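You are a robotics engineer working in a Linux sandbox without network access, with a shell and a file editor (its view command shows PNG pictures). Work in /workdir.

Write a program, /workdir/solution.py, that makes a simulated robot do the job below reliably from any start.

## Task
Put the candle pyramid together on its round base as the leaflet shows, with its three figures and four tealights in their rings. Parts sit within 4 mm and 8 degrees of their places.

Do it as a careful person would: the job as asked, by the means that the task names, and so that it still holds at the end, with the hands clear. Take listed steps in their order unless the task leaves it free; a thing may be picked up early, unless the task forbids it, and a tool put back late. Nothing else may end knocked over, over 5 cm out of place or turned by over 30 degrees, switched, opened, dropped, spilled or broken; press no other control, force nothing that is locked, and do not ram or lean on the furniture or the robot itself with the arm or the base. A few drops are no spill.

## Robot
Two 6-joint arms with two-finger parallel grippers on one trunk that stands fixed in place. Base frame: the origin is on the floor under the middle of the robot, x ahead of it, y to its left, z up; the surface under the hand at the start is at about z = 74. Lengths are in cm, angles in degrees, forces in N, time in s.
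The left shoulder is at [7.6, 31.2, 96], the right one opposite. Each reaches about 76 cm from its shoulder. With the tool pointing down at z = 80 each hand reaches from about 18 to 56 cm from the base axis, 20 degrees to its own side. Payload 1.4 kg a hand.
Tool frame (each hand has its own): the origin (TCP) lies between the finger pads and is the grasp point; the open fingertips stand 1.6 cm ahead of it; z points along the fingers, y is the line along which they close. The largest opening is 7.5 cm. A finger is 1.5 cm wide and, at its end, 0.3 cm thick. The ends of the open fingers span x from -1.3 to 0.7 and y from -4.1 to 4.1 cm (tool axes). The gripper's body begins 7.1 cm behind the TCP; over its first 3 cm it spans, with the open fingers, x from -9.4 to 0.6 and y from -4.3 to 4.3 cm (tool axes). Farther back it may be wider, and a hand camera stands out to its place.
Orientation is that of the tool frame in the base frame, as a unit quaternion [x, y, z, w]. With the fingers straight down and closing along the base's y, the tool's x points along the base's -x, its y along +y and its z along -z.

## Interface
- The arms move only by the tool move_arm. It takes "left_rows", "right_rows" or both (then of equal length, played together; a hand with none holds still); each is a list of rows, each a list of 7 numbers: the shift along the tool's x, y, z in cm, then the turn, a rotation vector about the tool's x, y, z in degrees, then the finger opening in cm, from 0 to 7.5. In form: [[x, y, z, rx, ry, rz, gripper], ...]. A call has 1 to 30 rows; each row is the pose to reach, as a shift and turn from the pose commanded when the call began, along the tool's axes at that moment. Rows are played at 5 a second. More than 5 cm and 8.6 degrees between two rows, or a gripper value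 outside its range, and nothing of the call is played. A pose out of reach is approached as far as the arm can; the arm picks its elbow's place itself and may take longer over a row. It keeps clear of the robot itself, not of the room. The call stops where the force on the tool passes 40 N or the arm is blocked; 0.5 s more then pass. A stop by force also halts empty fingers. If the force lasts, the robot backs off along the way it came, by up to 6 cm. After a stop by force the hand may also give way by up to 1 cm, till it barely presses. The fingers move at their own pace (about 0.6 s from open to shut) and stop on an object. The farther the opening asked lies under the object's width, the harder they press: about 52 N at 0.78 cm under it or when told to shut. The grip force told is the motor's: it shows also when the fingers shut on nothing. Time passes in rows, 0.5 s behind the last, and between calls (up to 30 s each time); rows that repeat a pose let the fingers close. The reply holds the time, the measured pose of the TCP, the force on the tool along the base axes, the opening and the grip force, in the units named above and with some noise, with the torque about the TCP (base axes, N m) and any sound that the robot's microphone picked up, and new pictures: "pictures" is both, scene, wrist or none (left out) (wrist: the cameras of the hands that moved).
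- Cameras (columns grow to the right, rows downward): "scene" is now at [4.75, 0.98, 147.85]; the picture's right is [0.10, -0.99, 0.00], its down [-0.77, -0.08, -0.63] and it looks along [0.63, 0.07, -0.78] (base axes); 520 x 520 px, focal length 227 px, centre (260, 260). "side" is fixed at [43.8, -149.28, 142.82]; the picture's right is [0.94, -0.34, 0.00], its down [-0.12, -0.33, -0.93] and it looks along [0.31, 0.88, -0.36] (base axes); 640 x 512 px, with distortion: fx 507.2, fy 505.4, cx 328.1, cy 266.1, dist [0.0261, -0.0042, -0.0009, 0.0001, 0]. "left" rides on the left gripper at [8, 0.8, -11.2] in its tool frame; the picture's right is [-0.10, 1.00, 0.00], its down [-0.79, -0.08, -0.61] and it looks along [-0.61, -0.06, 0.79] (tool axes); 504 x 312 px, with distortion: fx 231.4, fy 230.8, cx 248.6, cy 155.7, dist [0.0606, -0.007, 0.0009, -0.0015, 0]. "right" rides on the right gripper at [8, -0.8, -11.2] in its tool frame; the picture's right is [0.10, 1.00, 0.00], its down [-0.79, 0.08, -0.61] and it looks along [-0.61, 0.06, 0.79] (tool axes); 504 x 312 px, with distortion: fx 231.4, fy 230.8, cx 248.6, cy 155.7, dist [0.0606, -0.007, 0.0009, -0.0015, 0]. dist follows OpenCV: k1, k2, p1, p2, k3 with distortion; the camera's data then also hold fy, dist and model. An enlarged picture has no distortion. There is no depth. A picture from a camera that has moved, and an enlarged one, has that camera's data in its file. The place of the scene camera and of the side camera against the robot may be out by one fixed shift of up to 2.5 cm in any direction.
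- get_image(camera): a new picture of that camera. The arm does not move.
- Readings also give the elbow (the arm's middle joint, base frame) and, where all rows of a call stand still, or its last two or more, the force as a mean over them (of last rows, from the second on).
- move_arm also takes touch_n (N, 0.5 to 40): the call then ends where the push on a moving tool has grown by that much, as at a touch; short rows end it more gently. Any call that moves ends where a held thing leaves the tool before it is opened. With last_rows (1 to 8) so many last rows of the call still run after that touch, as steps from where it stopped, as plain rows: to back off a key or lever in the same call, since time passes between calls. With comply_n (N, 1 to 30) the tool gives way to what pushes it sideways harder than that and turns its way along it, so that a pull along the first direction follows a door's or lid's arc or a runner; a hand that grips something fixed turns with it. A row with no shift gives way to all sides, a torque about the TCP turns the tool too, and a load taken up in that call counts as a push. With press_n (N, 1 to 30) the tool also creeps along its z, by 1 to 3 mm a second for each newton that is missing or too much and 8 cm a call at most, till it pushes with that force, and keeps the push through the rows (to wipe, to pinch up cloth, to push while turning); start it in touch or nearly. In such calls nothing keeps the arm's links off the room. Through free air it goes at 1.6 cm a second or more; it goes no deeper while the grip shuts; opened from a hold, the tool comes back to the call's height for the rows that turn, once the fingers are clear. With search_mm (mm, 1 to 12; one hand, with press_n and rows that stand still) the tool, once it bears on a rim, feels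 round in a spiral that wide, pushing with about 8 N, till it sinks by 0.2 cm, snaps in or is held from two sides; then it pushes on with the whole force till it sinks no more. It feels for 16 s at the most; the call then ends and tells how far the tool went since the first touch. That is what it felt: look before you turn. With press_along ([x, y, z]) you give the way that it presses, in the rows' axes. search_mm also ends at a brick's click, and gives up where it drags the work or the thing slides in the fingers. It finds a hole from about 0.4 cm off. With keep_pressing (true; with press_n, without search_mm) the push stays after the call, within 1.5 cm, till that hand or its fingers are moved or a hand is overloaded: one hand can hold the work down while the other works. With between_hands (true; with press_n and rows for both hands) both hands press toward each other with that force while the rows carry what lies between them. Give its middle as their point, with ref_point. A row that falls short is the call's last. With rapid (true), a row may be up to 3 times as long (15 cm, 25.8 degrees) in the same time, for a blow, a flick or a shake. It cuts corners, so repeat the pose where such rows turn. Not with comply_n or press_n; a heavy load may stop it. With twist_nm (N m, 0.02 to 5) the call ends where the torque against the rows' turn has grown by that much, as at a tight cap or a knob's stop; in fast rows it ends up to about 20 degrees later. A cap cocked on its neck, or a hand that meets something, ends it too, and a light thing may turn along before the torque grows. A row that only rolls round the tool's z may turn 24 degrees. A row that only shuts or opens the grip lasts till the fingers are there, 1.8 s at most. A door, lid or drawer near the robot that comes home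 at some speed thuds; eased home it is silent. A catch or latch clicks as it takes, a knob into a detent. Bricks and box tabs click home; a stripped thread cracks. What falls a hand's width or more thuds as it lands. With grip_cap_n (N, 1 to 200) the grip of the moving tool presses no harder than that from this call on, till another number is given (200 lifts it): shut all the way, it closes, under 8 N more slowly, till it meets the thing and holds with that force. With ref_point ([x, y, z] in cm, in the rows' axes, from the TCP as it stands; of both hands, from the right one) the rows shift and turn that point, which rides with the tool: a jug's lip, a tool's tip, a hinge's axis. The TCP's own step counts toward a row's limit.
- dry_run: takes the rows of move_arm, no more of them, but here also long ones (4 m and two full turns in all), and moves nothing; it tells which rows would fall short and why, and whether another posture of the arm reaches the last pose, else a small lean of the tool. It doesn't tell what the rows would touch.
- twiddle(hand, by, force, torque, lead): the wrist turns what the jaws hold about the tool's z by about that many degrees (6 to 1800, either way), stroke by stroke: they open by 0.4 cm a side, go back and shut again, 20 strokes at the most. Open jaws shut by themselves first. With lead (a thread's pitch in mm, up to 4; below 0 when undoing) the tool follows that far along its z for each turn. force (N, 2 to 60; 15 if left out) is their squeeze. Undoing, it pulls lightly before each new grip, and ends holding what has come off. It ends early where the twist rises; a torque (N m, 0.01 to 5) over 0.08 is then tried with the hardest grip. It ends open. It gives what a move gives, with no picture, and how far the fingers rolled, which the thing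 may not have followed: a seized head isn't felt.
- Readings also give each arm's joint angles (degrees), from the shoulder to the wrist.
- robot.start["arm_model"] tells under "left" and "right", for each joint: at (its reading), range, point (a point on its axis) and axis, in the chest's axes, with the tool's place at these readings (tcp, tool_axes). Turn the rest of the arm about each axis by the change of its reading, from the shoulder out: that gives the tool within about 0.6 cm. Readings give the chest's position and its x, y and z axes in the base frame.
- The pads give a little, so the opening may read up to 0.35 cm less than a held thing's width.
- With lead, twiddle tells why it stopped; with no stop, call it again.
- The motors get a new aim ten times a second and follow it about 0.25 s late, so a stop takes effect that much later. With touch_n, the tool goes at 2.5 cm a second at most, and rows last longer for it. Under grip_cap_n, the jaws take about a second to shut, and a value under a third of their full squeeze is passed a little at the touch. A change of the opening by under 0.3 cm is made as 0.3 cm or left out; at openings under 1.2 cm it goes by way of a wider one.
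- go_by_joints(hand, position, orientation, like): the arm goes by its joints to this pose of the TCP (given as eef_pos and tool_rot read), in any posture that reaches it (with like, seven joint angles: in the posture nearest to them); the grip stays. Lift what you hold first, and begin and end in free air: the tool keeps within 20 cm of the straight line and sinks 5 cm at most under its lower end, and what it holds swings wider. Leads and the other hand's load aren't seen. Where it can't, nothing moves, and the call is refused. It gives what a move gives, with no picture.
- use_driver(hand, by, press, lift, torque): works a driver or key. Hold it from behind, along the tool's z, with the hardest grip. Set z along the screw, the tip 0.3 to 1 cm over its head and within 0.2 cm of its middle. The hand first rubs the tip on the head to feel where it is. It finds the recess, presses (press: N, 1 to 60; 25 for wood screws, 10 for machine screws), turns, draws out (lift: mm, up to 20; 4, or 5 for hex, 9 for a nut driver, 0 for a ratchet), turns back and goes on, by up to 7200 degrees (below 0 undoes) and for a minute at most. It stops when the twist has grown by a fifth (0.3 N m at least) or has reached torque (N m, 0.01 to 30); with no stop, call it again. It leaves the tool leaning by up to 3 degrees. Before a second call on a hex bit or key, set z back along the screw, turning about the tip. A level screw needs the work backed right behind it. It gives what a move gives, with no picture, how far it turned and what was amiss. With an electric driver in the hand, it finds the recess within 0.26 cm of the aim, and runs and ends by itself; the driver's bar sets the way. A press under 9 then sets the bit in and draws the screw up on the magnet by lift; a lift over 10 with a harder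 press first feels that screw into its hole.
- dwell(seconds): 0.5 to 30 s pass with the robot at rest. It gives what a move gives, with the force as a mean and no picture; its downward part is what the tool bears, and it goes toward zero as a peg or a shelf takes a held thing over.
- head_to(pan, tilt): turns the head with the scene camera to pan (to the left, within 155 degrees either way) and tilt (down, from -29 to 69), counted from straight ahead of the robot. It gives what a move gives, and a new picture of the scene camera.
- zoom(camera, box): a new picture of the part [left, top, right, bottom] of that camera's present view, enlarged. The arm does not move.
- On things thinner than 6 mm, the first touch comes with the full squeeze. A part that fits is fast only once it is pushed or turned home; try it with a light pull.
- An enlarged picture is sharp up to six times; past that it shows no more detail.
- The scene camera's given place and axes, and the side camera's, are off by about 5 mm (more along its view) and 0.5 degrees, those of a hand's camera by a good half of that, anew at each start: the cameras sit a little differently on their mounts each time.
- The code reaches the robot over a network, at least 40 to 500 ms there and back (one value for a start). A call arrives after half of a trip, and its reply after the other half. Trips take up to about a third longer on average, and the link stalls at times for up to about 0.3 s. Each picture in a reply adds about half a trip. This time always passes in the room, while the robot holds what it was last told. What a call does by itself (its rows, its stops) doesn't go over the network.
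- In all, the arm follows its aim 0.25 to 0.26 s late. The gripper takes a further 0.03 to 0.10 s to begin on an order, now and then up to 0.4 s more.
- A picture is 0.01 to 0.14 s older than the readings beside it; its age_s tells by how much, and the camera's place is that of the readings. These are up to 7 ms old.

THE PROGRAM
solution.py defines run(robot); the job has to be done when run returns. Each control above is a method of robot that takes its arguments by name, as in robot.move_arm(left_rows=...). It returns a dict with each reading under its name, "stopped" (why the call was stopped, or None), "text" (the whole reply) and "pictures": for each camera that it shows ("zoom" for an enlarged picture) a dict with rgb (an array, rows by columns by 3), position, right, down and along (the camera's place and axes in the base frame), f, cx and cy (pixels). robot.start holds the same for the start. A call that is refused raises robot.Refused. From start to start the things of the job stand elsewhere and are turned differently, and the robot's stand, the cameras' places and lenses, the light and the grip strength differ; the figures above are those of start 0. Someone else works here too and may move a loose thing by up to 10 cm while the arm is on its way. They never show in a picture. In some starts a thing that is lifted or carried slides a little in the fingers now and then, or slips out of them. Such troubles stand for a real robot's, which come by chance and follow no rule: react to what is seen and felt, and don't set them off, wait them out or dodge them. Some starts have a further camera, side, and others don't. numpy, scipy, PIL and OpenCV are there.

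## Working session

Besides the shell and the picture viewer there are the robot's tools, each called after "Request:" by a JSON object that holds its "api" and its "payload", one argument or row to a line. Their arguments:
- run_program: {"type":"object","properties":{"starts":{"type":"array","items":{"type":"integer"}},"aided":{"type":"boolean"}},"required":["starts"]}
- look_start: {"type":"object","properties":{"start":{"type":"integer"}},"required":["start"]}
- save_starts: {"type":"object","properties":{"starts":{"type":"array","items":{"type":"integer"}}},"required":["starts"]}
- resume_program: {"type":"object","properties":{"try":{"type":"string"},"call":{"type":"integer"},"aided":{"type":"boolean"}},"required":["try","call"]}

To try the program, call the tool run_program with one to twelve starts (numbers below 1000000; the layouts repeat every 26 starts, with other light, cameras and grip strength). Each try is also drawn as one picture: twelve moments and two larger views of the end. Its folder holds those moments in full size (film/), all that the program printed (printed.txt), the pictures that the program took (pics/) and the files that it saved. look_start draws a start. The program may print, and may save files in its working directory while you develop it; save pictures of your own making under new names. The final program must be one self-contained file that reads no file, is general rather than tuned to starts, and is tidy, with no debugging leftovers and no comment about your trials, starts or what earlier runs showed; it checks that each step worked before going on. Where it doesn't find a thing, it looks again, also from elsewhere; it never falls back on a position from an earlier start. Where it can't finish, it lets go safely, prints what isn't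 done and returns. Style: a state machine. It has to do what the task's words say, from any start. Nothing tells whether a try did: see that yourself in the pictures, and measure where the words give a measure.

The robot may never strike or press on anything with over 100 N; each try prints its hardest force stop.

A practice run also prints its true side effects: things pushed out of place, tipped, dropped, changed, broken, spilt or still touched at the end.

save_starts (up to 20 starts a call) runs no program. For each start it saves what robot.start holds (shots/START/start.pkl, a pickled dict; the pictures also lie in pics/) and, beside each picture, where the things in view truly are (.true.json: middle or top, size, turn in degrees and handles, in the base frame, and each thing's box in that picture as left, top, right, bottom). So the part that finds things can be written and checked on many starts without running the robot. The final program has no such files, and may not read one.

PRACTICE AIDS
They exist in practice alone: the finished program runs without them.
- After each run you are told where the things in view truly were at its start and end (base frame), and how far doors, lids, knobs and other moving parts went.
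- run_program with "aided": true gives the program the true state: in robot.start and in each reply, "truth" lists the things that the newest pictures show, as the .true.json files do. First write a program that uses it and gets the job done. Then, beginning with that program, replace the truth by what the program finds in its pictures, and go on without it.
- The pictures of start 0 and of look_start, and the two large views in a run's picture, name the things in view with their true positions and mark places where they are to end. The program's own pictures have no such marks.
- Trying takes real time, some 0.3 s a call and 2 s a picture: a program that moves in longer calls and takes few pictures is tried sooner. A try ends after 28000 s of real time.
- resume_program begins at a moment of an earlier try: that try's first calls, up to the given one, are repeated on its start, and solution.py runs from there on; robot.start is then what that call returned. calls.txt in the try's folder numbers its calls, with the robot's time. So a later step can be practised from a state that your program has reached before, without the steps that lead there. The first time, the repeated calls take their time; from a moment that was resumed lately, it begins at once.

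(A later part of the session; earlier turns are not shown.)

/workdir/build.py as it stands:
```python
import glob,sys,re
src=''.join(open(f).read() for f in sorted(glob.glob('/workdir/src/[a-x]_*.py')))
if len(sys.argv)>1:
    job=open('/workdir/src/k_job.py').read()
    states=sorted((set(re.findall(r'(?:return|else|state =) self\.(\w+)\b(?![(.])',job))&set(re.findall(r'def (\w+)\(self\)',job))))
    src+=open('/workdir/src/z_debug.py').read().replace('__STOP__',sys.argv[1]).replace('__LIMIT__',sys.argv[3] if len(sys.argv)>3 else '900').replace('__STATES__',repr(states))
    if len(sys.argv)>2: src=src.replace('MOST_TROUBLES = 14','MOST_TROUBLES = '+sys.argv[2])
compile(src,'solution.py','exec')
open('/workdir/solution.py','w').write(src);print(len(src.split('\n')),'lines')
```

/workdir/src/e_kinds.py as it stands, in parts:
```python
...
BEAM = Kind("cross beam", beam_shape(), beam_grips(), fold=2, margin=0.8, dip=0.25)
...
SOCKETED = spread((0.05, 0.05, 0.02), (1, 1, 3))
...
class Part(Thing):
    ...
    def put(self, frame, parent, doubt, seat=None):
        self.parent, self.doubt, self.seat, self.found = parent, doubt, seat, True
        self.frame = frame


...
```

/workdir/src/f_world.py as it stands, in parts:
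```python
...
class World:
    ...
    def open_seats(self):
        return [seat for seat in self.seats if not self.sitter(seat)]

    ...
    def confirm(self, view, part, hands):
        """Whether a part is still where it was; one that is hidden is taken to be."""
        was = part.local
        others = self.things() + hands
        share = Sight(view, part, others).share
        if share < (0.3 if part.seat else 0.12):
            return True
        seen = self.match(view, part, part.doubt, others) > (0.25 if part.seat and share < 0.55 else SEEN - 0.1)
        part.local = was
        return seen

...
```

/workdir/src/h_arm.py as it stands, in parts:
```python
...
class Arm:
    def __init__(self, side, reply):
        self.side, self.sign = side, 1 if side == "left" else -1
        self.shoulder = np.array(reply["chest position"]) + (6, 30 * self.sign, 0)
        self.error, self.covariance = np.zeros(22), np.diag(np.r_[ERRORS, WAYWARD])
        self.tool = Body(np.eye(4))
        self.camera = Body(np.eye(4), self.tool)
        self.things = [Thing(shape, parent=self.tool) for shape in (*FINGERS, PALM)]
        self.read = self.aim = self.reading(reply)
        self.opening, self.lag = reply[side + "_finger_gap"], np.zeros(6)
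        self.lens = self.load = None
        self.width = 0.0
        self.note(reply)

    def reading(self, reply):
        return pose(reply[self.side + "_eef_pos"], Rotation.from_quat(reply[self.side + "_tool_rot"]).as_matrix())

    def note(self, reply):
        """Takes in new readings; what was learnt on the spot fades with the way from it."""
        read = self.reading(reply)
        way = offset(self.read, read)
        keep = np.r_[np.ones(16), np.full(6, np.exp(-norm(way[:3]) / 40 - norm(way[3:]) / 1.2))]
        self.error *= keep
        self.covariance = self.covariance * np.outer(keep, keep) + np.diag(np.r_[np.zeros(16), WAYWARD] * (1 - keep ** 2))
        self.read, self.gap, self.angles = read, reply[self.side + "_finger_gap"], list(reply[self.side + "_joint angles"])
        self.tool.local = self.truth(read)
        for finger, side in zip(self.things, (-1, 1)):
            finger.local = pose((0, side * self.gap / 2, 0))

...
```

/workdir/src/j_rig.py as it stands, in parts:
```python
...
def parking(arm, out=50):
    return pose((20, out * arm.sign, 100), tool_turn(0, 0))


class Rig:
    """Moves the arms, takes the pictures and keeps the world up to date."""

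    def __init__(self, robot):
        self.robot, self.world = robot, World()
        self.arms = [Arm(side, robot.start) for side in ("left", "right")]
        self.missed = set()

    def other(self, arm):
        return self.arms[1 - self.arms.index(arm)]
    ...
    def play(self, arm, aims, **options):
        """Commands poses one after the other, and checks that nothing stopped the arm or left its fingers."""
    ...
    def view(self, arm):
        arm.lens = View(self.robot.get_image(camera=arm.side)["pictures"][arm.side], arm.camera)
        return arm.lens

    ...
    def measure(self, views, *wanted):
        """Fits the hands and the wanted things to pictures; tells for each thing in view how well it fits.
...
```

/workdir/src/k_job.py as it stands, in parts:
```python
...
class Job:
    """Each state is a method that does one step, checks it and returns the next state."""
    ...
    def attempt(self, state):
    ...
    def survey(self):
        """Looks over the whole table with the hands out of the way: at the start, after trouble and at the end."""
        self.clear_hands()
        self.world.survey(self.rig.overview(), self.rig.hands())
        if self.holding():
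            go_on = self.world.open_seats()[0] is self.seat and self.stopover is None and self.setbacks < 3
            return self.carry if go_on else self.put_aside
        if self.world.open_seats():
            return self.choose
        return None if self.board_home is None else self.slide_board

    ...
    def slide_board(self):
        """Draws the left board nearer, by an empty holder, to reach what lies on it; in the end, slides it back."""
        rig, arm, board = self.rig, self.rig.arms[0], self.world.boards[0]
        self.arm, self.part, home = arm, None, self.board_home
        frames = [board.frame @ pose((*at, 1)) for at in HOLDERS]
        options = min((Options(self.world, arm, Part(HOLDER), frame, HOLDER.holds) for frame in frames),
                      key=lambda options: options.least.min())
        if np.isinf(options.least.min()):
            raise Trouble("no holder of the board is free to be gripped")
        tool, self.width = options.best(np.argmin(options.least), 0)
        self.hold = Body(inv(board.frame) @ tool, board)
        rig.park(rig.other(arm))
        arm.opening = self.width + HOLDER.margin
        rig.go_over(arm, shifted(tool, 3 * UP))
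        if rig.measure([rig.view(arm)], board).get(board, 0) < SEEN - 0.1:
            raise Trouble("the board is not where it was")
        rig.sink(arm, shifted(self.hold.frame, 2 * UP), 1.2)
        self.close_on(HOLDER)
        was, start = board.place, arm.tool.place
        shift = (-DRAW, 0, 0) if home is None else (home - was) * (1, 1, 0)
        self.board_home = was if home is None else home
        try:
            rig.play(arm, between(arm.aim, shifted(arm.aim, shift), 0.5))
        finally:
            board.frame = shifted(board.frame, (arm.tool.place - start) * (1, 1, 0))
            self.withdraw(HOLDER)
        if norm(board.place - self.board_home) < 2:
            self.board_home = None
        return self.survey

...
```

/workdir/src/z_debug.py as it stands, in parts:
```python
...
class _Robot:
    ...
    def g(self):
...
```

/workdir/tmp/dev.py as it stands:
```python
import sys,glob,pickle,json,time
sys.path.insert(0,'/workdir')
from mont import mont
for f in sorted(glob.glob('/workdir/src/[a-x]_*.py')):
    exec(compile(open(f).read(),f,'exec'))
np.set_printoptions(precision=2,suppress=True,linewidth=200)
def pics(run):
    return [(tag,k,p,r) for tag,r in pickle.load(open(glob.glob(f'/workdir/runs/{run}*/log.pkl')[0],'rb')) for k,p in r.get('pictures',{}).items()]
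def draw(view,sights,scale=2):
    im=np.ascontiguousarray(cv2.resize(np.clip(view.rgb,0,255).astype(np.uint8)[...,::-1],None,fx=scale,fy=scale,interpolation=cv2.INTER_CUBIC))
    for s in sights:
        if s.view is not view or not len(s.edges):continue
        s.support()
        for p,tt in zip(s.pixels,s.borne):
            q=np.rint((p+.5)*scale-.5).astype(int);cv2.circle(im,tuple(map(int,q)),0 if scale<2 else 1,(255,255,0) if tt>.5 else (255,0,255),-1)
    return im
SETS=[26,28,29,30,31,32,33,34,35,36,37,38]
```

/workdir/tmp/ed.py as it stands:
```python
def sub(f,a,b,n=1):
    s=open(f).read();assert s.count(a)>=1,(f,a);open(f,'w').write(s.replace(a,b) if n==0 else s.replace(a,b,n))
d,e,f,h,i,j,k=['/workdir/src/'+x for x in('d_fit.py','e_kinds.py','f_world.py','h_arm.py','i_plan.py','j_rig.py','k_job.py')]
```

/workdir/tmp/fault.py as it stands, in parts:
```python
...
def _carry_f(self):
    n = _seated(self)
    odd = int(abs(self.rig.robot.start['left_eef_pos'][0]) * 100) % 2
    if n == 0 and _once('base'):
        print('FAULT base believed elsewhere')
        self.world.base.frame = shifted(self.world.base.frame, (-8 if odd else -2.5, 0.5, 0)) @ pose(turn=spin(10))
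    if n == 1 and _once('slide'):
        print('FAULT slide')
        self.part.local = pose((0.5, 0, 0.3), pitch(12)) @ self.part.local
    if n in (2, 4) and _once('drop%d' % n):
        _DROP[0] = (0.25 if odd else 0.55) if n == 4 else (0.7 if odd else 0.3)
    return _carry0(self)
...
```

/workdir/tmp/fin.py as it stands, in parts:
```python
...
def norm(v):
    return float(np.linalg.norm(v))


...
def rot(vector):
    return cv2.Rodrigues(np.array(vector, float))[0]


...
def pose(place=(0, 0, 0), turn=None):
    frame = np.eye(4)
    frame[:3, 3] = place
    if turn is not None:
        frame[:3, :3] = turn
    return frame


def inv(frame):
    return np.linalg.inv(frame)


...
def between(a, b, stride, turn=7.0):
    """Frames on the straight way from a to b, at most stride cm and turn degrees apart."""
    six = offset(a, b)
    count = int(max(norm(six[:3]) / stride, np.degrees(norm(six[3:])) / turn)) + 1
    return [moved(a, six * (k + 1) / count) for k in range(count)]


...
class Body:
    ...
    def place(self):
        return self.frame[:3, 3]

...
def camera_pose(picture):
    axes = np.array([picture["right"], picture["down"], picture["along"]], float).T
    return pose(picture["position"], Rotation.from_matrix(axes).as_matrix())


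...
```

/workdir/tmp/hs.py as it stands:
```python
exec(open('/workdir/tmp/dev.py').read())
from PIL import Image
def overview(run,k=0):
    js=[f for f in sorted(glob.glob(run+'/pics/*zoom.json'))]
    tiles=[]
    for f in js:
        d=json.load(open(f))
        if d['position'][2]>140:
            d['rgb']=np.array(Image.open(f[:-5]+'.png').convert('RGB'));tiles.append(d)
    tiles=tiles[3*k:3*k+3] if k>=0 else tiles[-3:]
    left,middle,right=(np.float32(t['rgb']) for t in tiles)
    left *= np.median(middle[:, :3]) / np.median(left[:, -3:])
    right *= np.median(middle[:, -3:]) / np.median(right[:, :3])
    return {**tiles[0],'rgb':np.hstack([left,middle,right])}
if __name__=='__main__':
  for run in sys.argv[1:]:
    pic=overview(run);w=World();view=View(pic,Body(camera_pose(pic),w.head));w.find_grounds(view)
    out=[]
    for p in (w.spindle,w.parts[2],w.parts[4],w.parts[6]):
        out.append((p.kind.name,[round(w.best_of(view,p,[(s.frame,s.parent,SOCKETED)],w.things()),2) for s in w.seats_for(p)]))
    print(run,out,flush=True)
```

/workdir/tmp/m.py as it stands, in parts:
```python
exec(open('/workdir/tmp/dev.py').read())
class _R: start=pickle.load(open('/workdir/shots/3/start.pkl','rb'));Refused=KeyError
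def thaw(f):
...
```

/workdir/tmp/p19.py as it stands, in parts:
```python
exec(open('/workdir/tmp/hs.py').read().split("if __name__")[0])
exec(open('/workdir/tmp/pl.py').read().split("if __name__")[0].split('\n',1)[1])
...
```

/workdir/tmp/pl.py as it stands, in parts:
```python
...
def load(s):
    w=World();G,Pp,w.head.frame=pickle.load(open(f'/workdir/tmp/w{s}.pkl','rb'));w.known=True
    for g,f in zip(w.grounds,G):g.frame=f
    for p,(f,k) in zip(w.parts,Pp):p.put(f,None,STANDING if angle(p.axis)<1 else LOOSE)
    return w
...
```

```bash
cd /workdir && python - <<'EOF'
exec(open('/workdir/tmp/ed.py').read())
sub(f,'part.seat and share < 0.55 else','part.seat and share < 0.36 else')
sub(k,'''rig.measure([rig.view(arm)], board).get(board, 0)''','''rig.measure([rig.view(arm)], board).get(board, 1)''')
EOF
python build.py
cat > tmp/mock.py <<'EOF'
exec(open('/workdir/tmp/hs.py').read().split("if __name__")[0])
st=pickle.load(open('/workdir/shots/3/start.pkl','rb'))
class Fake:
    start=st;Refused=KeyError
    def __init__(s):
        s.T={h:pose(st[h+'_eef_pos'],Rotation.from_quat(st[h+'_tool_rot']).as_matrix()) for h in('left','right')};s.g=dict(left=7.5,right=7.5);s.n=0
    def move_arm(s,left_rows=None,right_rows=None,**k):
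        s.n+=1
        for h,rows in(('left',left_rows),('right',right_rows)):
            if rows:
                R=np.array([[0]*7]+rows);assert len(rows)<=30 and np.linalg.norm(np.diff(R[:,:3],axis=0),axis=1).max()<5 and 0<=R[-1,6]<=7.5
                s.T[h]=s.T[h]@pose(R[-1,:3],rot(np.radians(R[-1,3:6])));s.g[h]=R[-1,6] or job.width-.1
                if LOG:print('     ',h,len(rows),s.T[h][:3,3],round(s.g[h],2))
        r=dict(stopped=None,text='')
        for h in s.T:
            r[h+'_eef_pos']=s.T[h][:3,3];r[h+'_tool_rot']=Rotation.from_matrix(s.T[h][:3,:3]).as_quat();r[h+'_finger_gap']=s.g[h];r[h+'_joint angles']=[0,0,0,60,0,0,0]
        return r
LOG=0
job=Job(Fake());w=job.world;rig=job.rig;w.survey(overview('runs/021_start19'),[])
for a in rig.arms:
    a.error[12:14]=w.base.place[:2]-(56.5,17);a.camera.local=inv(a.read)@camera_pose(st['pictures'][a.side]);a.lens=1;rig.play(a,between(a.aim,parking(a),3))
job.oriented=set(rig.arms)
for seat in w.seats[:11]:
    p=next(p for p in w.parts if p.kind is seat.kind and not p.seat);p.put(seat.frame,seat.parent,SOCKETED,seat)
rig.view=lambda arm:None;rig.close_up=lambda *a:None;rig.overview=lambda:None;w.survey=lambda *a:None
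rig.measure=lambda views,*wanted:{t:.9 for t in wanted}
state=job.choose
for n in range(60):
    if state is None:break
    LOG=state.__name__ in('slide_board',) or (state.__name__=='release' and job.part.kind is BEAM)
    print(state.__name__,job.part and job.part.kind.name,job.arm and job.arm.side,w.boards[0].place,job.board_home,flush=True);state=job.attempt(state)
print(job.troubles,len(w.open_seats()))
EOF
OMP_NUM_THREADS=1 timeout 200 python tmp/mock.py
```

```text
1855 lines
Traceback (most recent call last):
  File "/workdir/tmp/mock.py", line 21, in <module>
    a.error[12:14]=w.base.place[:2]-(56.5,17);a.camera.local=inv(a.read)@camera_pose(st['pictures'][a.side]);a.lens=1;rig.play(a,between(a.aim,parking(a),3))
                                                                                                                      ~~~~~~~~^^^^^^^^^^^^^^^^^^^^^^^^^^^^^^^
  File "/workdir/src/j_rig.py", line 37, in play
    reply = self.robot.move_arm(**{arm.side + "_rows": rows}, **options)
  File "/workdir/tmp/mock.py", line 11, in move_arm
    R=np.array([[0]*7]+rows);assert len(rows)<=30 and np.linalg.norm(np.diff(R[:,:3],axis=0),axis=1).max()<5 and 0<=R[-1,6]<=7.5
                                    ^^^^^^^^^^^^^^^^^^^^^^^^^^^^^^^^^^^^^^^^^^^^^^^^^^^^^^^^^^^^^^^^^^^^^^^^^^^^^^^^^^^^^^^^^^^^
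AssertionError
```

```bash
cd /workdir && cat tmp/mock.py && wc -l solution.py src/*
```

```text
exec(open('/workdir/tmp/hs.py').read().split("if __name__")[0])
st=pickle.load(open('/workdir/shots/3/start.pkl','rb'))
class Fake:
    start=st;Refused=KeyError
    def __init__(s):
        s.T={h:pose(st[h+'_eef_pos'],Rotation.from_quat(st[h+'_tool_rot']).as_matrix()) for h in('left','right')};s.g=dict(left=7.5,right=7.5);s.n=0
    def move_arm(s,left_rows=None,right_rows=None,**k):
        s.n+=1
        for h,rows in(('left',left_rows),('right',right_rows)):
            if rows:
                R=np.array([[0]*7]+rows);assert len(rows)<=30 and np.linalg.norm(np.diff(R[:,:3],axis=0),axis=1).max()<5 and 0<=R[-1,6]<=7.5
                s.T[h]=s.T[h]@pose(R[-1,:3],rot(np.radians(R[-1,3:6])));s.g[h]=R[-1,6] or job.width-.1
                if LOG:print('     ',h,len(rows),s.T[h][:3,3],round(s.g[h],2))
        r=dict(stopped=None,text='')
        for h in s.T:
            r[h+'_eef_pos']=s.T[h][:3,3];r[h+'_tool_rot']=Rotation.from_matrix(s.T[h][:3,:3]).as_quat();r[h+'_finger_gap']=s.g[h];r[h+'_joint angles']=[0,0,0,60,0,0,0]
        return r
LOG=0
job=Job(Fake());w=job.world;rig=job.rig;w.survey(overview('runs/021_start19'),[])
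for a in rig.arms:
    a.error[12:14]=w.base.place[:2]-(56.5,17);a.camera.local=inv(a.read)@camera_pose(st['pictures'][a.side]);a.lens=1;rig.play(a,between(a.aim,parking(a),3))
job.oriented=set(rig.arms)
for seat in w.seats[:11]:
    p=next(p for p in w.parts if p.kind is seat.kind and not p.seat);p.put(seat.frame,seat.parent,SOCKETED,seat)
rig.view=lambda arm:None;rig.close_up=lambda *a:None;rig.overview=lambda:None;w.survey=lambda *a:None
rig.measure=lambda views,*wanted:{t:.9 for t in wanted}
state=job.choose
for n in range(60):
    if state is None:break
    LOG=state.__name__ in('slide_board',) or (state.__name__=='release' and job.part.kind is BEAM)
    print(state.__name__,job.part and job.part.kind.name,job.arm and job.arm.side,w.boards[0].place,job.board_home,flush=True);state=job.attempt(state)
print(job.troubles,len(w.open_seats()))
  1854 solution.py
   141 src/a_geom.py
    84 src/b_vision.py
   132 src/c_shape.py
   139 src/d_fit.py
   225 src/e_kinds.py
   236 src/f_world.py
    53 src/g_kin.py
   115 src/h_arm.py
   188 src/i_plan.py
   184 src/j_rig.py
   357 src/k_job.py
   164 src/z_debug.py
  3872 total
```

```bash
cd /workdir && cat src/k_job.py
```

```text
# ---------------------------------------------------------------- the job, as a state machine

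HOVER, DRAW = 0.4, 6.5
MOST_TROUBLES, MOST_TRIES, MOST_STEPS = 14, 6, 260


class Job:
    """Each state is a method that does one step, checks it and returns the next state."""

    def __init__(self, robot):
        self.refused = robot.Refused
        self.rig = Rig(robot)
        self.world = self.rig.world
        self.arm = self.part = self.seat = self.hold = self.grip = self.stopover = self.turn = self.board_home = None
        self.width = self.gate = self.tries = self.setbacks = self.troubles = 0
        self.watchers, self.oriented = [], set()

    def run(self):
        state = self.prepare
        for _ in range(MOST_STEPS):
            if state is None or self.troubles > MOST_TROUBLES:
                break
            state = self.attempt(state)
        if state is not None:
            self.attempt(self.let_go)
            self.attempt(self.clear_hands)
        for seat in self.world.open_seats():
            print("Not done: a %s is not in its place." % seat.kind.name)
        if self.board_home is not None:
            print("Not done: the board is not back in its place.")

    def attempt(self, state):
        try:
            return state()
        except (Trouble, self.refused) as trouble:
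            print("Trouble: %s." % trouble)
            self.troubles += 1
            self.setbacks += 1
            if self.part:
                self.part.failures[self.arm, self.grip] += 1
            return self.survey if all(arm.lens for arm in self.rig.arms) else self.prepare

    def holding(self):
        return bool(self.arm and self.arm.load)

    # ------------------------------------------------------------ finding out what to do

    def prepare(self):
        for arm in self.rig.arms:
            arm.opening = 7.5
            self.rig.play(arm, between(arm.aim, parking(arm, 40), 3))
            self.rig.calibrate(arm)
            self.rig.play(arm, [parking(arm)])
        return self.survey

    def clear_hands(self):
        for arm in sorted(self.rig.arms, key=lambda arm: arm is self.arm):
            self.rig.park(arm)

    def survey(self):
        """Looks over the whole table with the hands out of the way: at the start, after trouble and at the end."""
        self.clear_hands()
        self.world.survey(self.rig.overview(), self.rig.hands())
        if self.holding():
            go_on = self.world.open_seats()[0] is self.seat and self.stopover is None and self.setbacks < 3
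            return self.carry if go_on else self.put_aside
        if self.world.open_seats():
            return self.choose
        return None if self.board_home is None else self.slide_board

    def orient(self):
        """Lets each hand's camera find out where its arm truly stands."""
        for arm, board in zip(self.rig.arms, self.world.boards):
            if arm not in self.oriented:
                self.rig.go_to(arm, pose((36, board.place[1], 97), tool_turn(0, 15)))
                if self.rig.measure([self.rig.view(arm)]).get(board, 0) < SEEN:
                    raise Trouble("the %s hand's camera does not see its board" % arm.side)
                self.oriented.add(arm)
        return self.choose

    def choose(self):
        """Takes the next open seat, and the part and the hold that fill it most easily."""
        world = self.world
        if len(self.oriented) < 2:
            return self.orient
        if not world.open_seats():
            return self.survey if self.board_home is None else self.slide_board
        self.seat = world.open_seats()[0]
        parts = [part for part in world.parts if part.kind is self.seat.kind and part.found and not part.seat]
        if not parts:
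            return self.search
        plans = [(route(world, self.rig.arms, part, self.seat.frame), part) for part in parts]
        (cost, (_, options, grip, turn), self.stopover), part = min(plans, key=lambda plan: plan[0][0])
        if np.isinf(cost) and part.parent is world.boards[0] and self.board_home is None:
            return self.slide_board
        if np.isinf(cost):
            print("Trouble: no hand can bring the %s to its place." % part.kind.name)
            self.troubles, part.found = self.troubles + 2, False
            return self.search
        tool, self.width = options.best(grip, turn)
        self.part, self.arm, self.grip, self.hold = part, options.arm, grip, Body(inv(part.frame) @ tool, part)
        return self.approach

    def search(self):
        """Looks for a missing part from elsewhere, with the hands' cameras."""
        rig, world = self.rig, self.world
        part = next(part for part in world.parts if part.kind is self.seat.kind and not part.found)
        for arm in rig.arms:
            rig.park(rig.other(arm))
            arm.opening = 7.5
            for x, out, azimuth in ((36, 30, 0), (44, 14, -55), (26, 8, -30), (34, 38, 25)):
                rig.go_to(arm, pose((x, world.base.place[1] + out * arm.sign, 102), tool_turn(azimuth * arm.sign, 12)))
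                view = rig.view(arm)
                rig.measure([view])
                world.find([part], view, rig.hands())
                if part.found and Sight(view, part, world.things() + rig.hands()).support() > SEEN + 0.08:
                    return self.choose
                part.found, part.seat = False, None
        self.troubles += 3
        raise Trouble("a %s is nowhere to be seen" % part.kind.name)

    def slide_board(self):
        """Draws the left board nearer, by an empty holder, to reach what lies on it; in the end, slides it back."""
        rig, arm, board = self.rig, self.rig.arms[0], self.world.boards[0]
        self.arm, self.part, home = arm, None, self.board_home
        frames = [board.frame @ pose((*at, 1)) for at in HOLDERS]
        options = min((Options(self.world, arm, Part(HOLDER), frame, HOLDER.holds) for frame in frames),
                      key=lambda options: options.least.min())
        if np.isinf(options.least.min()):
            raise Trouble("no holder of the board is free to be gripped")
        tool, self.width = options.best(np.argmin(options.least), 0)
        self.hold = Body(inv(board.frame) @ tool, board)
        rig.park(rig.other(arm))
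        arm.opening = self.width + HOLDER.margin
        rig.go_over(arm, shifted(tool, 3 * UP))
        if rig.measure([rig.view(arm)], board).get(board, 1) < SEEN - 0.1:
            raise Trouble("the board is not where it was")
        rig.sink(arm, shifted(self.hold.frame, 2 * UP), 1.2)
        self.close_on(HOLDER)
        was, start = board.place, arm.tool.place
        shift = (-DRAW, 0, 0) if home is None else (home - was) * (1, 1, 0)
        self.board_home = was if home is None else home
        try:
            rig.play(arm, between(arm.aim, shifted(arm.aim, shift), 0.5))
        finally:
            board.frame = shifted(board.frame, (arm.tool.place - start) * (1, 1, 0))
            self.withdraw(HOLDER)
        if norm(board.place - self.board_home) < 2:
            self.board_home = None
        return self.survey

    # ------------------------------------------------------------ taking a part

    def approach(self):
        """Goes over the part, with the whole hand above its top, and measures it from there."""
        rig, arm, part = self.rig, self.arm, self.part
        rig.park(rig.other(arm))
        arm.opening = self.width + part.kind.margin
        top, lowest = apply(part.frame, part.shape.skin)[:, 2].max(), apply(self.hold.frame, GRIPPER)[:, 2].min()
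        rig.go_over(arm, shifted(self.hold.frame, np.clip(top - lowest + 0.5, 2.5, 6) * UP))
        view, was = rig.view(arm), Body(part.frame)
        support = rig.measure([view], part).get(part, 1)
        if part.parent:
            part.found = support > SEEN - 0.1
        elif support < (0.8 if part.doubt is LOOSE else SEEN + 0.05):
            part.found = self.world.find_posture(view, part, rig.hands())
        if not part.found:
            raise Trouble("the %s is not where it was" % part.kind.name)
        self.world.book(part)
        as_planned = norm(part.middle - apply(was.frame, part.shape.middle)) < 0.7 and angle(part.axis, was.frame[:3, 2]) < 6
        return self.grasp if as_planned and not part.seat else self.choose

    def close_on(self, kind):
        """Sinks onto the hold and shuts the fingers; their gap tells whether they have met it."""
        rig, arm = self.rig, self.arm
        rig.settle(arm, shifted(self.hold.frame, 0.8 * UP), arm.tool.place[None], 0.15)
        rig.sink(arm, shifted(self.hold.frame, -kind.dip * UP))
        rig.grip(arm, 0, grip_cap_n=kind.squeeze)
        if abs(arm.gap + 0.1 - self.width) > 0.35:
            rig.grip(arm, self.width + kind.margin)
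            raise Trouble("the fingers missed the %s" % kind.name)

    def grasp(self):
        rig, arm, part = self.rig, self.arm, self.part
        rig.sink(arm, shifted(self.hold.frame, 2 * UP), 1.2)
        rig.settle(arm, shifted(self.hold.frame, UP), arm.tool.place[None], 0.5)
        if rig.measure([rig.view(arm)], part).get(part, 0) < SEEN - 0.1:
            raise Trouble("the %s is not between the fingers" % part.kind.name)
        self.close_on(part.kind)
        part.put(part.frame, arm.tool, LOOSE)
        part.local = shifted(part.local, (0, -apply(part.local, self.hold.local[:3, 3])[1], 0))
        arm.load, arm.width, self.setbacks = part, arm.gap, 0
        return self.carry if self.stopover is None else self.put_aside

    # ------------------------------------------------------------ putting it in

    def tool_at(self, height):
        """The tool's pose that holds the part so far over its seat."""
        return pose(apply(self.seat.frame, height * UP), self.turn) @ inv(self.part.local)

    def height(self):
        return apply(inv(self.seat.frame), self.part.place)[2]

    def as_held(self):
        return [(inv(self.part.local), self.width, 0)]

    def watch(self, views=None):
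        """Measures the part against its seat; tells whether it has kept its place in the fingers."""
        rig, part, arm = self.rig, self.part, self.arm
        radius, was = 1.8 + np.abs(part.shape.skin[:, :2]).max(), part.local
        carrier = self.world.base if views else self.seat.parent
        views = views or [rig.close_up(each, part.place + 0.6 * UP, radius) for each in self.watchers]
        for again in (False, True):
            if arm.load:
                part.doubt = spread((0.25, 0.06, 0.25), (1.5, 4, 3), arm.tool.frame[:3, :3], part.place - arm.tool.place)
            fits = rig.measure(views, carrier, part)
            if again or not arm.load or fits.get(part, 1) > SEEN - 0.1:
                break
            rig.find_in_hand(arm, views[0])
        if fits.get(carrier, 1) < SEEN - 0.1 or fits.get(part, 1) < 0.33:
            raise Trouble("the %s or its seat does not show where it should" % part.kind.name)
        change = offset(was, part.local)
        return norm(change[:3]) < 0.8 and np.degrees(norm(change[3:])) < 7

    def carry(self):
        """Brings the part over its seat, and finds the seat with the same hand's camera."""
        rig, arm, part, seat = self.rig, self.arm, self.part, self.seat
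        self.world.relax()
        options = Options(self.world, arm, part, seat.frame, self.as_held())
        if np.isinf(options.least[0, 0]):
            part.failures[arm, self.grip] += 2
            return self.put_aside
        self.turn = (options.best(0, 0)[0] @ part.local)[:3, :3]
        self.gate, self.tries = seat.gates[0], 0
        rig.park(rig.other(arm))
        rig.go_over(arm, self.tool_at(self.gate + 1.5))
        if not self.watch([rig.view(arm)]):
            return self.carry
        rig.sink(arm, self.tool_at(self.gate + 1.5), 1.0)
        return self.post_watcher

    def post_watcher(self):
        """Brings the other hand's camera to watch from the side, where there is room for it."""
        rig, helper = self.rig, self.rig.other(self.arm)
        self.watchers, helper.opening = [self.arm], 7.5
        focus = apply(self.seat.frame, (0, 0, self.gate))
        for spot in lookouts(self.world, helper, self.arm, focus, self.world.things(self.part))[:6]:
            try:
                way = way_over(self.world, helper, spot, rig.obstacles(helper))
            except Trouble:
                continue
            rig.follow(helper, way + between(way[-1], spot, 2))
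            rig.measure([rig.view(helper)], self.part)
            self.watchers.append(helper)
            break
        return self.line_up

    def line_up(self):
        """Holds the part just over its gate till the cameras see it in line."""
        rig, arm, part, seat = self.rig, self.arm, self.part, self.seat
        for attempt in range(4):
            mouths = apply(part.frame, seat.mouths)
            rig.settle(arm, self.tool_at(self.gate + HOVER), mouths, seat.play, self.gate == seat.gates[0])
            if not self.watch():
                return self.carry
            aside, _, tilt = seat.miss(part)
            if aside < seat.play * (1.3 + attempt / 3) and tilt < 2.5 + attempt:
                break
        return self.lower

    def lower(self):
        """Lowers the part through its gate, stage by stage, and checks that it goes along."""
        rig, arm, seat = self.rig, self.arm, self.seat
        following = [gate for gate in seat.gates if gate < self.gate]
        end = following[0] + 1.0 if following else -seat.press
        sunk = seat.sunk(hand_points(inv(self.part.local)[None], arm.gap)[..., 2].min())
        for stage, height in enumerate([*np.arange(self.gate - 0.8, end + 0.7, -2.5), end]):
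            rig.sink(arm, self.tool_at(height), 0.8 if stage else 0.25)
            allowed = height + 0.5 if height > 0 else sunk
            if self.height() > allowed:
                rig.wiggle(arm, 0.45)
            if self.height() > allowed:
                return self.back_off
        if following:
            self.gate = following[0]
            return self.line_up
        self.watch()
        aside, over, tilt = seat.miss(self.part)
        return self.release if aside < 0.5 and over < sunk + 0.08 and tilt < 8 else self.back_off

    def back_off(self):
        self.tries += 1
        self.rig.follow(self.arm, between(self.arm.tool.frame, self.tool_at(self.gate + 1.2), 1.0))
        if self.tries >= MOST_TRIES:
            print("Trouble: the %s does not go in as it is held." % self.part.kind.name)
            self.troubles += 1
            self.part.failures[self.arm, self.grip] += 2
            return self.put_aside
        return self.line_up if self.watch() else self.carry

    def withdraw(self, kind):
        """Opens the fingers and rises; a rolled hand opens wider and backs out aslant, lest its lower finger hook the part."""
        rig, arm = self.rig, self.arm
        across = arm.tool.frame[:3, 1]
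        rolled = abs(across[2]) > 0.2
        rig.grip(arm, self.width + kind.margin + 0.9 * rolled)
        if rolled:
            rig.play(arm, between(arm.aim, shifted(arm.aim, 2.5 * unit(UP - across[2] * across)), 0.5))
        rig.go_over(arm, arm.tool.frame)

    def open_hand(self, frame, parent, doubt):
        """Lets the part go, to rest at a frame."""
        self.arm.load = None
        self.part.put(frame, parent, doubt)
        self.withdraw(self.part.kind)

    def release(self):
        """Lets go, and looks whether the part sits; one that does not will be taken again."""
        self.world.relax()
        self.open_hand(pose(self.seat.place, self.turn), self.seat.parent, RELEASED)
        self.watch()
        self.world.book(self.part)
        print("The %s %s." % (self.part.kind.name, "is in its place" if self.part.seat else "does not sit yet"))
        return self.choose

    # ------------------------------------------------------------ setting it down

    def put_aside(self):
        """Sets the part down on the bare table, to take it anew."""
        rig, world, arm, part = self.rig, self.world, self.arm, self.part
        rig.park(rig.other(arm))
        planned = [] if self.stopover is None else [self.stopover]
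        for frame in planned + stopovers(world, part, False) + stopovers(world, part, True):
            options = landing(world, arm, part, frame, self.as_held())
            if np.isfinite(options.least[0, 0]):
                break
        else:
            raise Trouble("there is no place to set the %s down" % part.kind.name)
        goal = options.best(0, 0)[0] @ part.local
        rig.go_over(arm, shifted(goal @ inv(part.local), 1.5 * UP))
        rig.measure([rig.view(arm)], part)
        rig.sink(arm, shifted(goal @ inv(part.local), -0.2 * UP))
        rest = pose(np.append(part.place[:2], frame[2, 3]), swing(part.axis, frame[:3, 2]) @ part.frame[:3, :3])
        self.open_hand(rest, None, LOOSE)
        return self.choose

    def let_go(self):
        """Gives up what the hand holds without dropping it."""
        if self.holding():
            self.stopover = None
            self.put_aside()


def run(robot):
    Job(robot).run()
```

```bash
cd /workdir && sed -i 's/a.lens=1;/a.lens=1;a.opening=7.5;/' tmp/mock.py && OMP_NUM_THREADS=1 timeout 120 python tmp/mock.py 2>&1 | tail -80
```

```text
choose None None [59.7  44.97 74.  ] None
slide_board None None [59.7  44.97 74.  ] None
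      left 20 [52.38 33.96 81.57] 4.0
      left 4 [52.38 33.96 78.91] 4.0
      left 6 [52.38 33.96 77.71] 4.0
      left 3 [52.38 33.96 76.91] 4.0
      left 7 [52.38 33.96 76.91] 2.3
      left 14 [45.88 33.96 76.91] 2.3
      left 3 [45.88 33.96 76.91] 4.0
      left 4 [45.88 33.96 79.61] 4.0
survey None left [53.2  44.97 74.  ] [59.7  44.97 74.  ]
choose None left [53.2  44.97 74.  ] [59.7  44.97 74.  ]
approach cross beam left [53.2  44.97 74.  ] [59.7  44.97 74.  ]
grasp cross beam left [53.2  44.97 74.  ] [59.7  44.97 74.  ]
carry cross beam left [53.2  44.97 74.  ] [59.7  44.97 74.  ]
post_watcher cross beam left [53.2  44.97 74.  ] [59.7  44.97 74.  ]
line_up cross beam left [53.2  44.97 74.  ] [59.7  44.97 74.  ]
lower cross beam left [53.2  44.97 74.  ] [59.7  44.97 74.  ]
line_up cross beam left [53.2  44.97 74.  ] [59.7  44.97 74.  ]
lower cross beam left [53.2  44.97 74.  ] [59.7  44.97 74.  ]
release cross beam left [53.2  44.97 74.  ] [59.7  44.97 74.  ]
      left 3 [56.15 23.2  85.51] 4.26
      left 5 [55.3  23.19 87.86] 4.26
      left 3 [55.3  23.19 88.56] 4.26
The cross beam is in its place.
choose cross beam left [53.2  44.97 74.  ] [59.7  44.97 74.  ]
approach fan wheel right [53.2  44.97 74.  ] [59.7  44.97 74.  ]
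grasp fan wheel right [53.2  44.97 74.  ] [59.7  44.97 74.  ]
put_aside fan wheel right [53.2  44.97 74.  ] [59.7  44.97 74.  ]
choose fan wheel right [53.2  44.97 74.  ] [59.7  44.97 74.  ]
approach fan wheel left [53.2  44.97 74.  ] [59.7  44.97 74.  ]
grasp fan wheel left [53.2  44.97 74.  ] [59.7  44.97 74.  ]
carry fan wheel left [53.2  44.97 74.  ] [59.7  44.97 74.  ]
post_watcher fan wheel left [53.2  44.97 74.  ] [59.7  44.97 74.  ]
line_up fan wheel left [53.2  44.97 74.  ] [59.7  44.97 74.  ]
lower fan wheel left [53.2  44.97 74.  ] [59.7  44.97 74.  ]
release fan wheel left [53.2  44.97 74.  ] [59.7  44.97 74.  ]
The fan wheel is in its place.
choose fan wheel left [53.2  44.97 74.  ] [59.7  44.97 74.  ]
slide_board fan wheel left [53.2  44.97 74.  ] [59.7  44.97 74.  ]
      right 30 [ 19.68 -52.91 100.7 ] 7.5
      right 1 [ 19.68 -52.91 100.7 ] 7.5
      left 14 [45.88 33.96 84.72] 4.0
      left 6 [45.88 33.96 78.91] 4.0
      left 6 [45.88 33.96 77.71] 4.0
      left 3 [45.88 33.96 76.91] 4.0
      left 7 [45.88 33.96 76.91] 2.3
      left 14 [52.38 33.96 76.91] 2.3
      left 3 [52.38 33.96 76.91] 4.0
      left 4 [52.38 33.96 79.61] 4.0
survey None left [59.7  44.97 74.  ] None
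0 0
```

Request:
{"api": "run_program", "payload": {
  "starts": [21,22,23,45]
}}

```text
start 21: the program ran to its end; ended at 889 s after 478 calls; force stops 0; side effects: none; picture: runs/022_start21/film.png
truly, at the start (base frame, cm): round pyramid base middle [53.3, 13.8, 75.5], turned -90.0 degrees; pyramid spindle middle [60.0, 29.0, 81.7], turned -90.0 degrees; turned pyramid pillar middle [54.0, 29.0, 79.9], turned -90.0 degrees; turned pyramid pillar middle [48.0, 29.0, 79.9], turned -90.0 degrees; red cross beam middle [66.3, 37.0, 76.2], turned -90.0 degrees; white pyramid turntable middle [55.7, 41.5, 76.7], turned -90.0 degrees; turned snowman figure middle [44.6, 43.3, 77.6], turned 153.0 degrees; turned fir figure middle [37.7, 52.8, 76.6], turned 66.0 degrees; turned fir figure middle [47.3, 36.9, 77.6], turned -69.0 degrees; wooden fan wheel middle [62.3, -18.5, 77.6], turned -78.0 degrees; red pyramid tealight middle [43.0, -5.8, 75.8], turned -90.0 degrees; red pyramid tealight middle [43.0, -13.0, 75.8], turned -90.0 degrees; red pyramid tealight middle [40.6, -24.8, 75.4], turned 156.0 degrees; red pyramid tealight middle [50.0, -5.8, 75.8], turned -90.0 degrees; fan wheel board middle [54.5, -13.0, 75.2], turned -90.0 degrees; pillar board middle [54.5, 37.0, 75.2], turned -90.0 degrees
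truly, at the end (base frame, cm): round pyramid base middle [53.3, 13.8, 75.5], turned -90.0 degrees; pyramid spindle middle [53.3, 13.9, 82.5], turned -113.0 degrees; turned pyramid pillar middle [53.4, 21.4, 80.7], turned -106.0 degrees; turned pyramid pillar middle [53.3, 6.2, 80.8], turned -106.0 degrees; red cross beam middle [53.4, 13.8, 85.0], turned -91.0 degrees; white pyramid turntable middle [53.3, 13.8, 79.3], turned -94.0 degrees; turned snowman figure middle [49.8, 14.1, 80.9], turned 133.0 degrees; turned fir figure middle [54.9, 10.7, 80.9], turned 6.0 degrees; turned fir figure middle [55.2, 16.7, 80.9], turned -180.0 degrees; wooden fan wheel middle [53.3, 13.9, 90.0], turned -47.0 degrees; red pyramid tealight middle [59.1, 19.5, 76.6], turned -62.0 degrees; red pyramid tealight middle [47.6, 19.7, 76.6], turned -37.0 degrees; red pyramid tealight middle [47.5, 8.1, 76.6], turned -124.0 degrees; red pyramid tealight middle [59.1, 8.1, 76.6], turned -68.0 degrees; pillar board middle [54.5, 37.0, 75.2], turned -90.0 degrees
The tealight is in its place.
Trouble: the tealight is not where it was.
The tealight is in its place.
The tealight is in its place.
The tealight is in its place.
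The spindle is in its place.
The turntable is in its place.
The fir is in its place.
The fir is in its place.
The snowman is in its place.
The pillar is in its place.
The pillar is in its place.
The cross beam is in its place.
The fan wheel is in its place.

start 22: the program ran to its end; ended at 1174 s after 679 calls; force stops 0; side effects: cp beam is still touched; picture: runs/022_start22/film.png
truly, at the start (base frame, cm): round pyramid base middle [52.2, 13.3, 75.5], turned -89.0 degrees; pyramid spindle middle [59.5, 28.8, 81.7], turned -91.0 degrees; turned pyramid pillar middle [53.5, 29.0, 79.9], turned -91.0 degrees; turned pyramid pillar middle [47.5, 29.1, 79.9], turned -91.0 degrees; red cross beam middle [66.0, 36.7, 76.2], turned -91.0 degrees; white pyramid turntable middle [55.5, 41.4, 76.7], turned -91.0 degrees; turned snowman figure middle [45.7, 39.4, 77.6], turned -179.0 degrees; turned fir figure middle [42.3, 52.3, 76.6], turned 123.0 degrees; turned fir figure middle [45.3, 43.7, 77.6], turned -56.0 degrees; wooden fan wheel middle [60.9, -20.3, 77.6], turned 172.0 degrees; red pyramid tealight middle [43.0, -5.8, 75.8], turned -90.0 degrees; red pyramid tealight middle [43.0, -13.0, 75.8], turned -90.0 degrees; red pyramid tealight middle [39.8, -20.5, 75.7], turned 107.0 degrees; red pyramid tealight middle [59.5, -4.9, 75.8], turned -104.0 degrees; pillar board middle [54.2, 37.0, 75.2], turned -91.0 degrees
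truly, at the end (base frame, cm): round pyramid base middle [52.2, 13.3, 75.5], turned -89.0 degrees; pyramid spindle middle [52.3, 13.3, 82.5], turned -116.0 degrees; turned pyramid pillar middle [52.2, 20.9, 80.7], turned -97.0 degrees; turned pyramid pillar middle [52.4, 5.7, 80.7], turned -112.0 degrees; red cross beam middle [23.6, 52.5, 99.3], turned -1.0 degrees; white pyramid turntable middle [52.2, 13.2, 79.3], turned -93.0 degrees; turned snowman figure middle [48.7, 13.5, 80.9], turned 162.0 degrees; turned fir figure middle [53.8, 10.1, 80.9], turned 76.0 degrees; turned fir figure middle [54.2, 16.1, 80.9], turned -148.0 degrees; wooden fan wheel middle [60.9, -20.3, 77.6], turned 172.0 degrees; red pyramid tealight middle [58.0, 19.1, 76.6], turned -52.0 degrees; red pyramid tealight middle [58.1, 7.6, 76.6], turned -66.0 degrees; red pyramid tealight middle [46.4, 19.0, 76.6], turned 130.0 degrees; red pyramid tealight middle [46.6, 7.4, 76.6], turned -101.0 degrees
The tealight is in its place.
The tealight is in its place.
The tealight is in its place.
Trouble: the tealight is not where it was.
The tealight is in its place.
The spindle is in its place.
The turntable is in its place.
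The fir is in its place.
The fir is in its place.
The snowman is in its place.
The pillar is in its place.
The pillar is in its place.
Trouble: the cross beam does not go in as it is held.
Trouble: there is no place to set the cross beam down.
Trouble: the cross beam does not go in as it is held.
Trouble: there is no place to set the cross beam down.
Trouble: the cross beam does not go in as it is held.
Trouble: there is no place to set the cross beam down.
Trouble: there is no place to set the cross beam down.
Trouble: there is no place to set the cross beam down.
Trouble: there is no place to set the cross beam down.
Trouble: there is no place to set the cross beam down.
Trouble: there is no place to set the cross beam down.
Trouble: there is no place to set the cross beam down.
Trouble: there is no place to set the cross beam down.
Trouble: there is no place to set the cross beam down.
Trouble: there is no place to set the cross beam down.
Not done: a fir is not in its place.
Not done: a snowman is not in its place.
Not done: a cross beam is not in its place.
Not done: a fan wheel is not in its place.

start 23: the program ran to its end; ended at 991 s after 537 calls; force stops 0; side effects: none; picture: runs/022_start23/film.png
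truly, at the start (base frame, cm): round pyramid base middle [54.7, 3.0, 75.5], turned -94.0 degrees; pyramid spindle middle [60.3, 19.4, 81.7], turned -94.0 degrees; turned pyramid pillar middle [54.3, 19.8, 79.9], turned -94.0 degrees; turned pyramid pillar middle [48.4, 20.3, 79.9], turned -94.0 degrees; red cross beam middle [67.2, 26.9, 76.2], turned -94.0 degrees; white pyramid turntable middle [56.9, 32.2, 76.7], turned -94.0 degrees; turned snowman figure middle [44.4, 31.1, 77.6], turned -94.0 degrees; turned fir figure middle [37.6, 40.1, 76.6], turned -165.0 degrees; turned fir figure middle [49.6, 24.1, 77.6], turned -135.0 degrees; wooden fan wheel middle [59.3, -30.5, 77.6], turned 176.0 degrees; red pyramid tealight middle [43.0, -15.8, 75.8], turned -90.0 degrees; red pyramid tealight middle [43.0, -23.0, 75.8], turned -90.0 degrees; red pyramid tealight middle [39.7, -35.3, 74.8], turned 127.0 degrees; red pyramid tealight middle [50.0, -15.8, 75.8], turned -90.0 degrees; fan wheel board middle [54.5, -23.0, 75.2], turned -90.0 degrees; pillar board middle [55.4, 27.8, 75.2], turned -94.0 degrees
truly, at the end (base frame, cm): round pyramid base middle [54.7, 3.0, 75.5], turned -94.0 degrees; pyramid spindle middle [54.7, 3.0, 82.5], turned -110.0 degrees; turned pyramid pillar middle [55.2, 10.5, 80.7], turned -102.0 degrees; turned pyramid pillar middle [54.2, -4.6, 80.7], turned -109.0 degrees; red cross beam middle [54.8, 3.0, 84.9], turned -94.0 degrees; white pyramid turntable middle [54.8, 3.0, 79.3], turned -96.0 degrees; turned snowman figure middle [51.3, 3.4, 80.9], turned -102.0 degrees; turned fir figure middle [56.2, -0.1, 80.9], turned -161.0 degrees; turned fir figure middle [56.9, 5.9, 80.9], turned -133.0 degrees; wooden fan wheel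 middle [54.7, 2.9, 90.0], turned -140.0 degrees; red pyramid tealight middle [61.0, 8.3, 76.6], turned -65.0 degrees; red pyramid tealight middle [49.4, 9.2, 76.6], turned -57.0 degrees; red pyramid tealight middle [48.5, -2.4, 76.6], turned 121.0 degrees; red pyramid tealight middle [60.1, -3.2, 76.6], turned -78.0 degrees
The tealight is in its place.
The tealight is in its place.
The tealight is in its place.
The tealight is in its place.
The spindle is in its place.
The turntable is in its place.
The fir is in its place.
The fir is in its place.
The snowman is in its place.
The pillar is in its place.
The pillar is in its place.
The cross beam is in its place.
The fan wheel is in its place.

start 45: the program ran to its end; ended at 1745 s after 833 calls; force stops 0; side effects: none; picture: runs/022_start45/film.png
truly, at the start (base frame, cm): round pyramid base middle [56.5, 17.0, 75.5], turned -90.0 degrees; pyramid spindle middle [65.0, 34.0, 81.7], turned -90.0 degrees; turned pyramid pillar middle [59.0, 34.0, 79.9], turned -90.0 degrees; turned pyramid pillar middle [53.0, 34.0, 79.9], turned -90.0 degrees; red cross beam middle [71.3, 42.0, 76.2], turned -90.0 degrees; white pyramid turntable middle [60.7, 46.5, 76.7], turned -90.0 degrees; turned snowman figure middle [48.3, 44.5, 77.6], turned -90.0 degrees; turned fir figure middle [40.0, 49.9, 76.6], turned 56.0 degrees; turned fir figure middle [53.0, 45.5, 77.6], turned 72.0 degrees; wooden fan wheel middle [66.9, -6.9, 77.6], turned 175.0 degrees; red pyramid tealight middle [48.0, -0.8, 75.8], turned -90.0 degrees; red pyramid tealight middle [48.0, -8.0, 75.8], turned -90.0 degrees; red pyramid tealight middle [44.0, -18.0, 75.4], turned 27.0 degrees; red pyramid tealight middle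 [55.0, -0.8, 75.8], turned -90.0 degrees
truly, at the end (base frame, cm): round pyramid base middle [56.5, 17.0, 75.5], turned -90.0 degrees; pyramid spindle middle [56.5, 17.0, 82.5], turned -106.0 degrees; turned pyramid pillar middle [56.5, 9.4, 80.7], turned -121.0 degrees; turned pyramid pillar middle [56.5, 24.6, 80.7], turned -105.0 degrees; red cross beam middle [56.5, 16.9, 84.9], turned -90.0 degrees; white pyramid turntable middle [56.5, 17.0, 79.3], turned -77.0 degrees; turned snowman figure middle [53.2, 16.2, 80.9], turned -93.0 degrees; turned fir figure middle [57.5, 20.3, 80.9], turned -7.0 degrees; turned fir figure middle [58.9, 14.4, 80.9], turned 174.0 degrees; wooden fan wheel middle [56.5, 17.1, 90.0], turned -132.0 degrees; red pyramid tealight middle [62.3, 22.8, 76.6], turned -63.0 degrees; red pyramid tealight middle [50.8, 22.8, 76.6], turned -53.0 degrees; red pyramid tealight middle [50.7, 11.2, 76.6], turned 35.0 degrees; red pyramid tealight middle [62.4, 11.2, 76.6], turned -75.0 degrees
The tealight is in its place.
The tealight is in its place.
The tealight is in its place.
The tealight is in its place.
The spindle is in its place.
The turntable is in its place.
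Trouble: something on the table has been moved.
The fir is in its place.
The fir is in its place.
The snowman is in its place.
Trouble: the pillar or its seat does not show where it should.
The pillar is in its place.
The pillar is in its place.
The cross beam is in its place.
The fan wheel is in its place.
```

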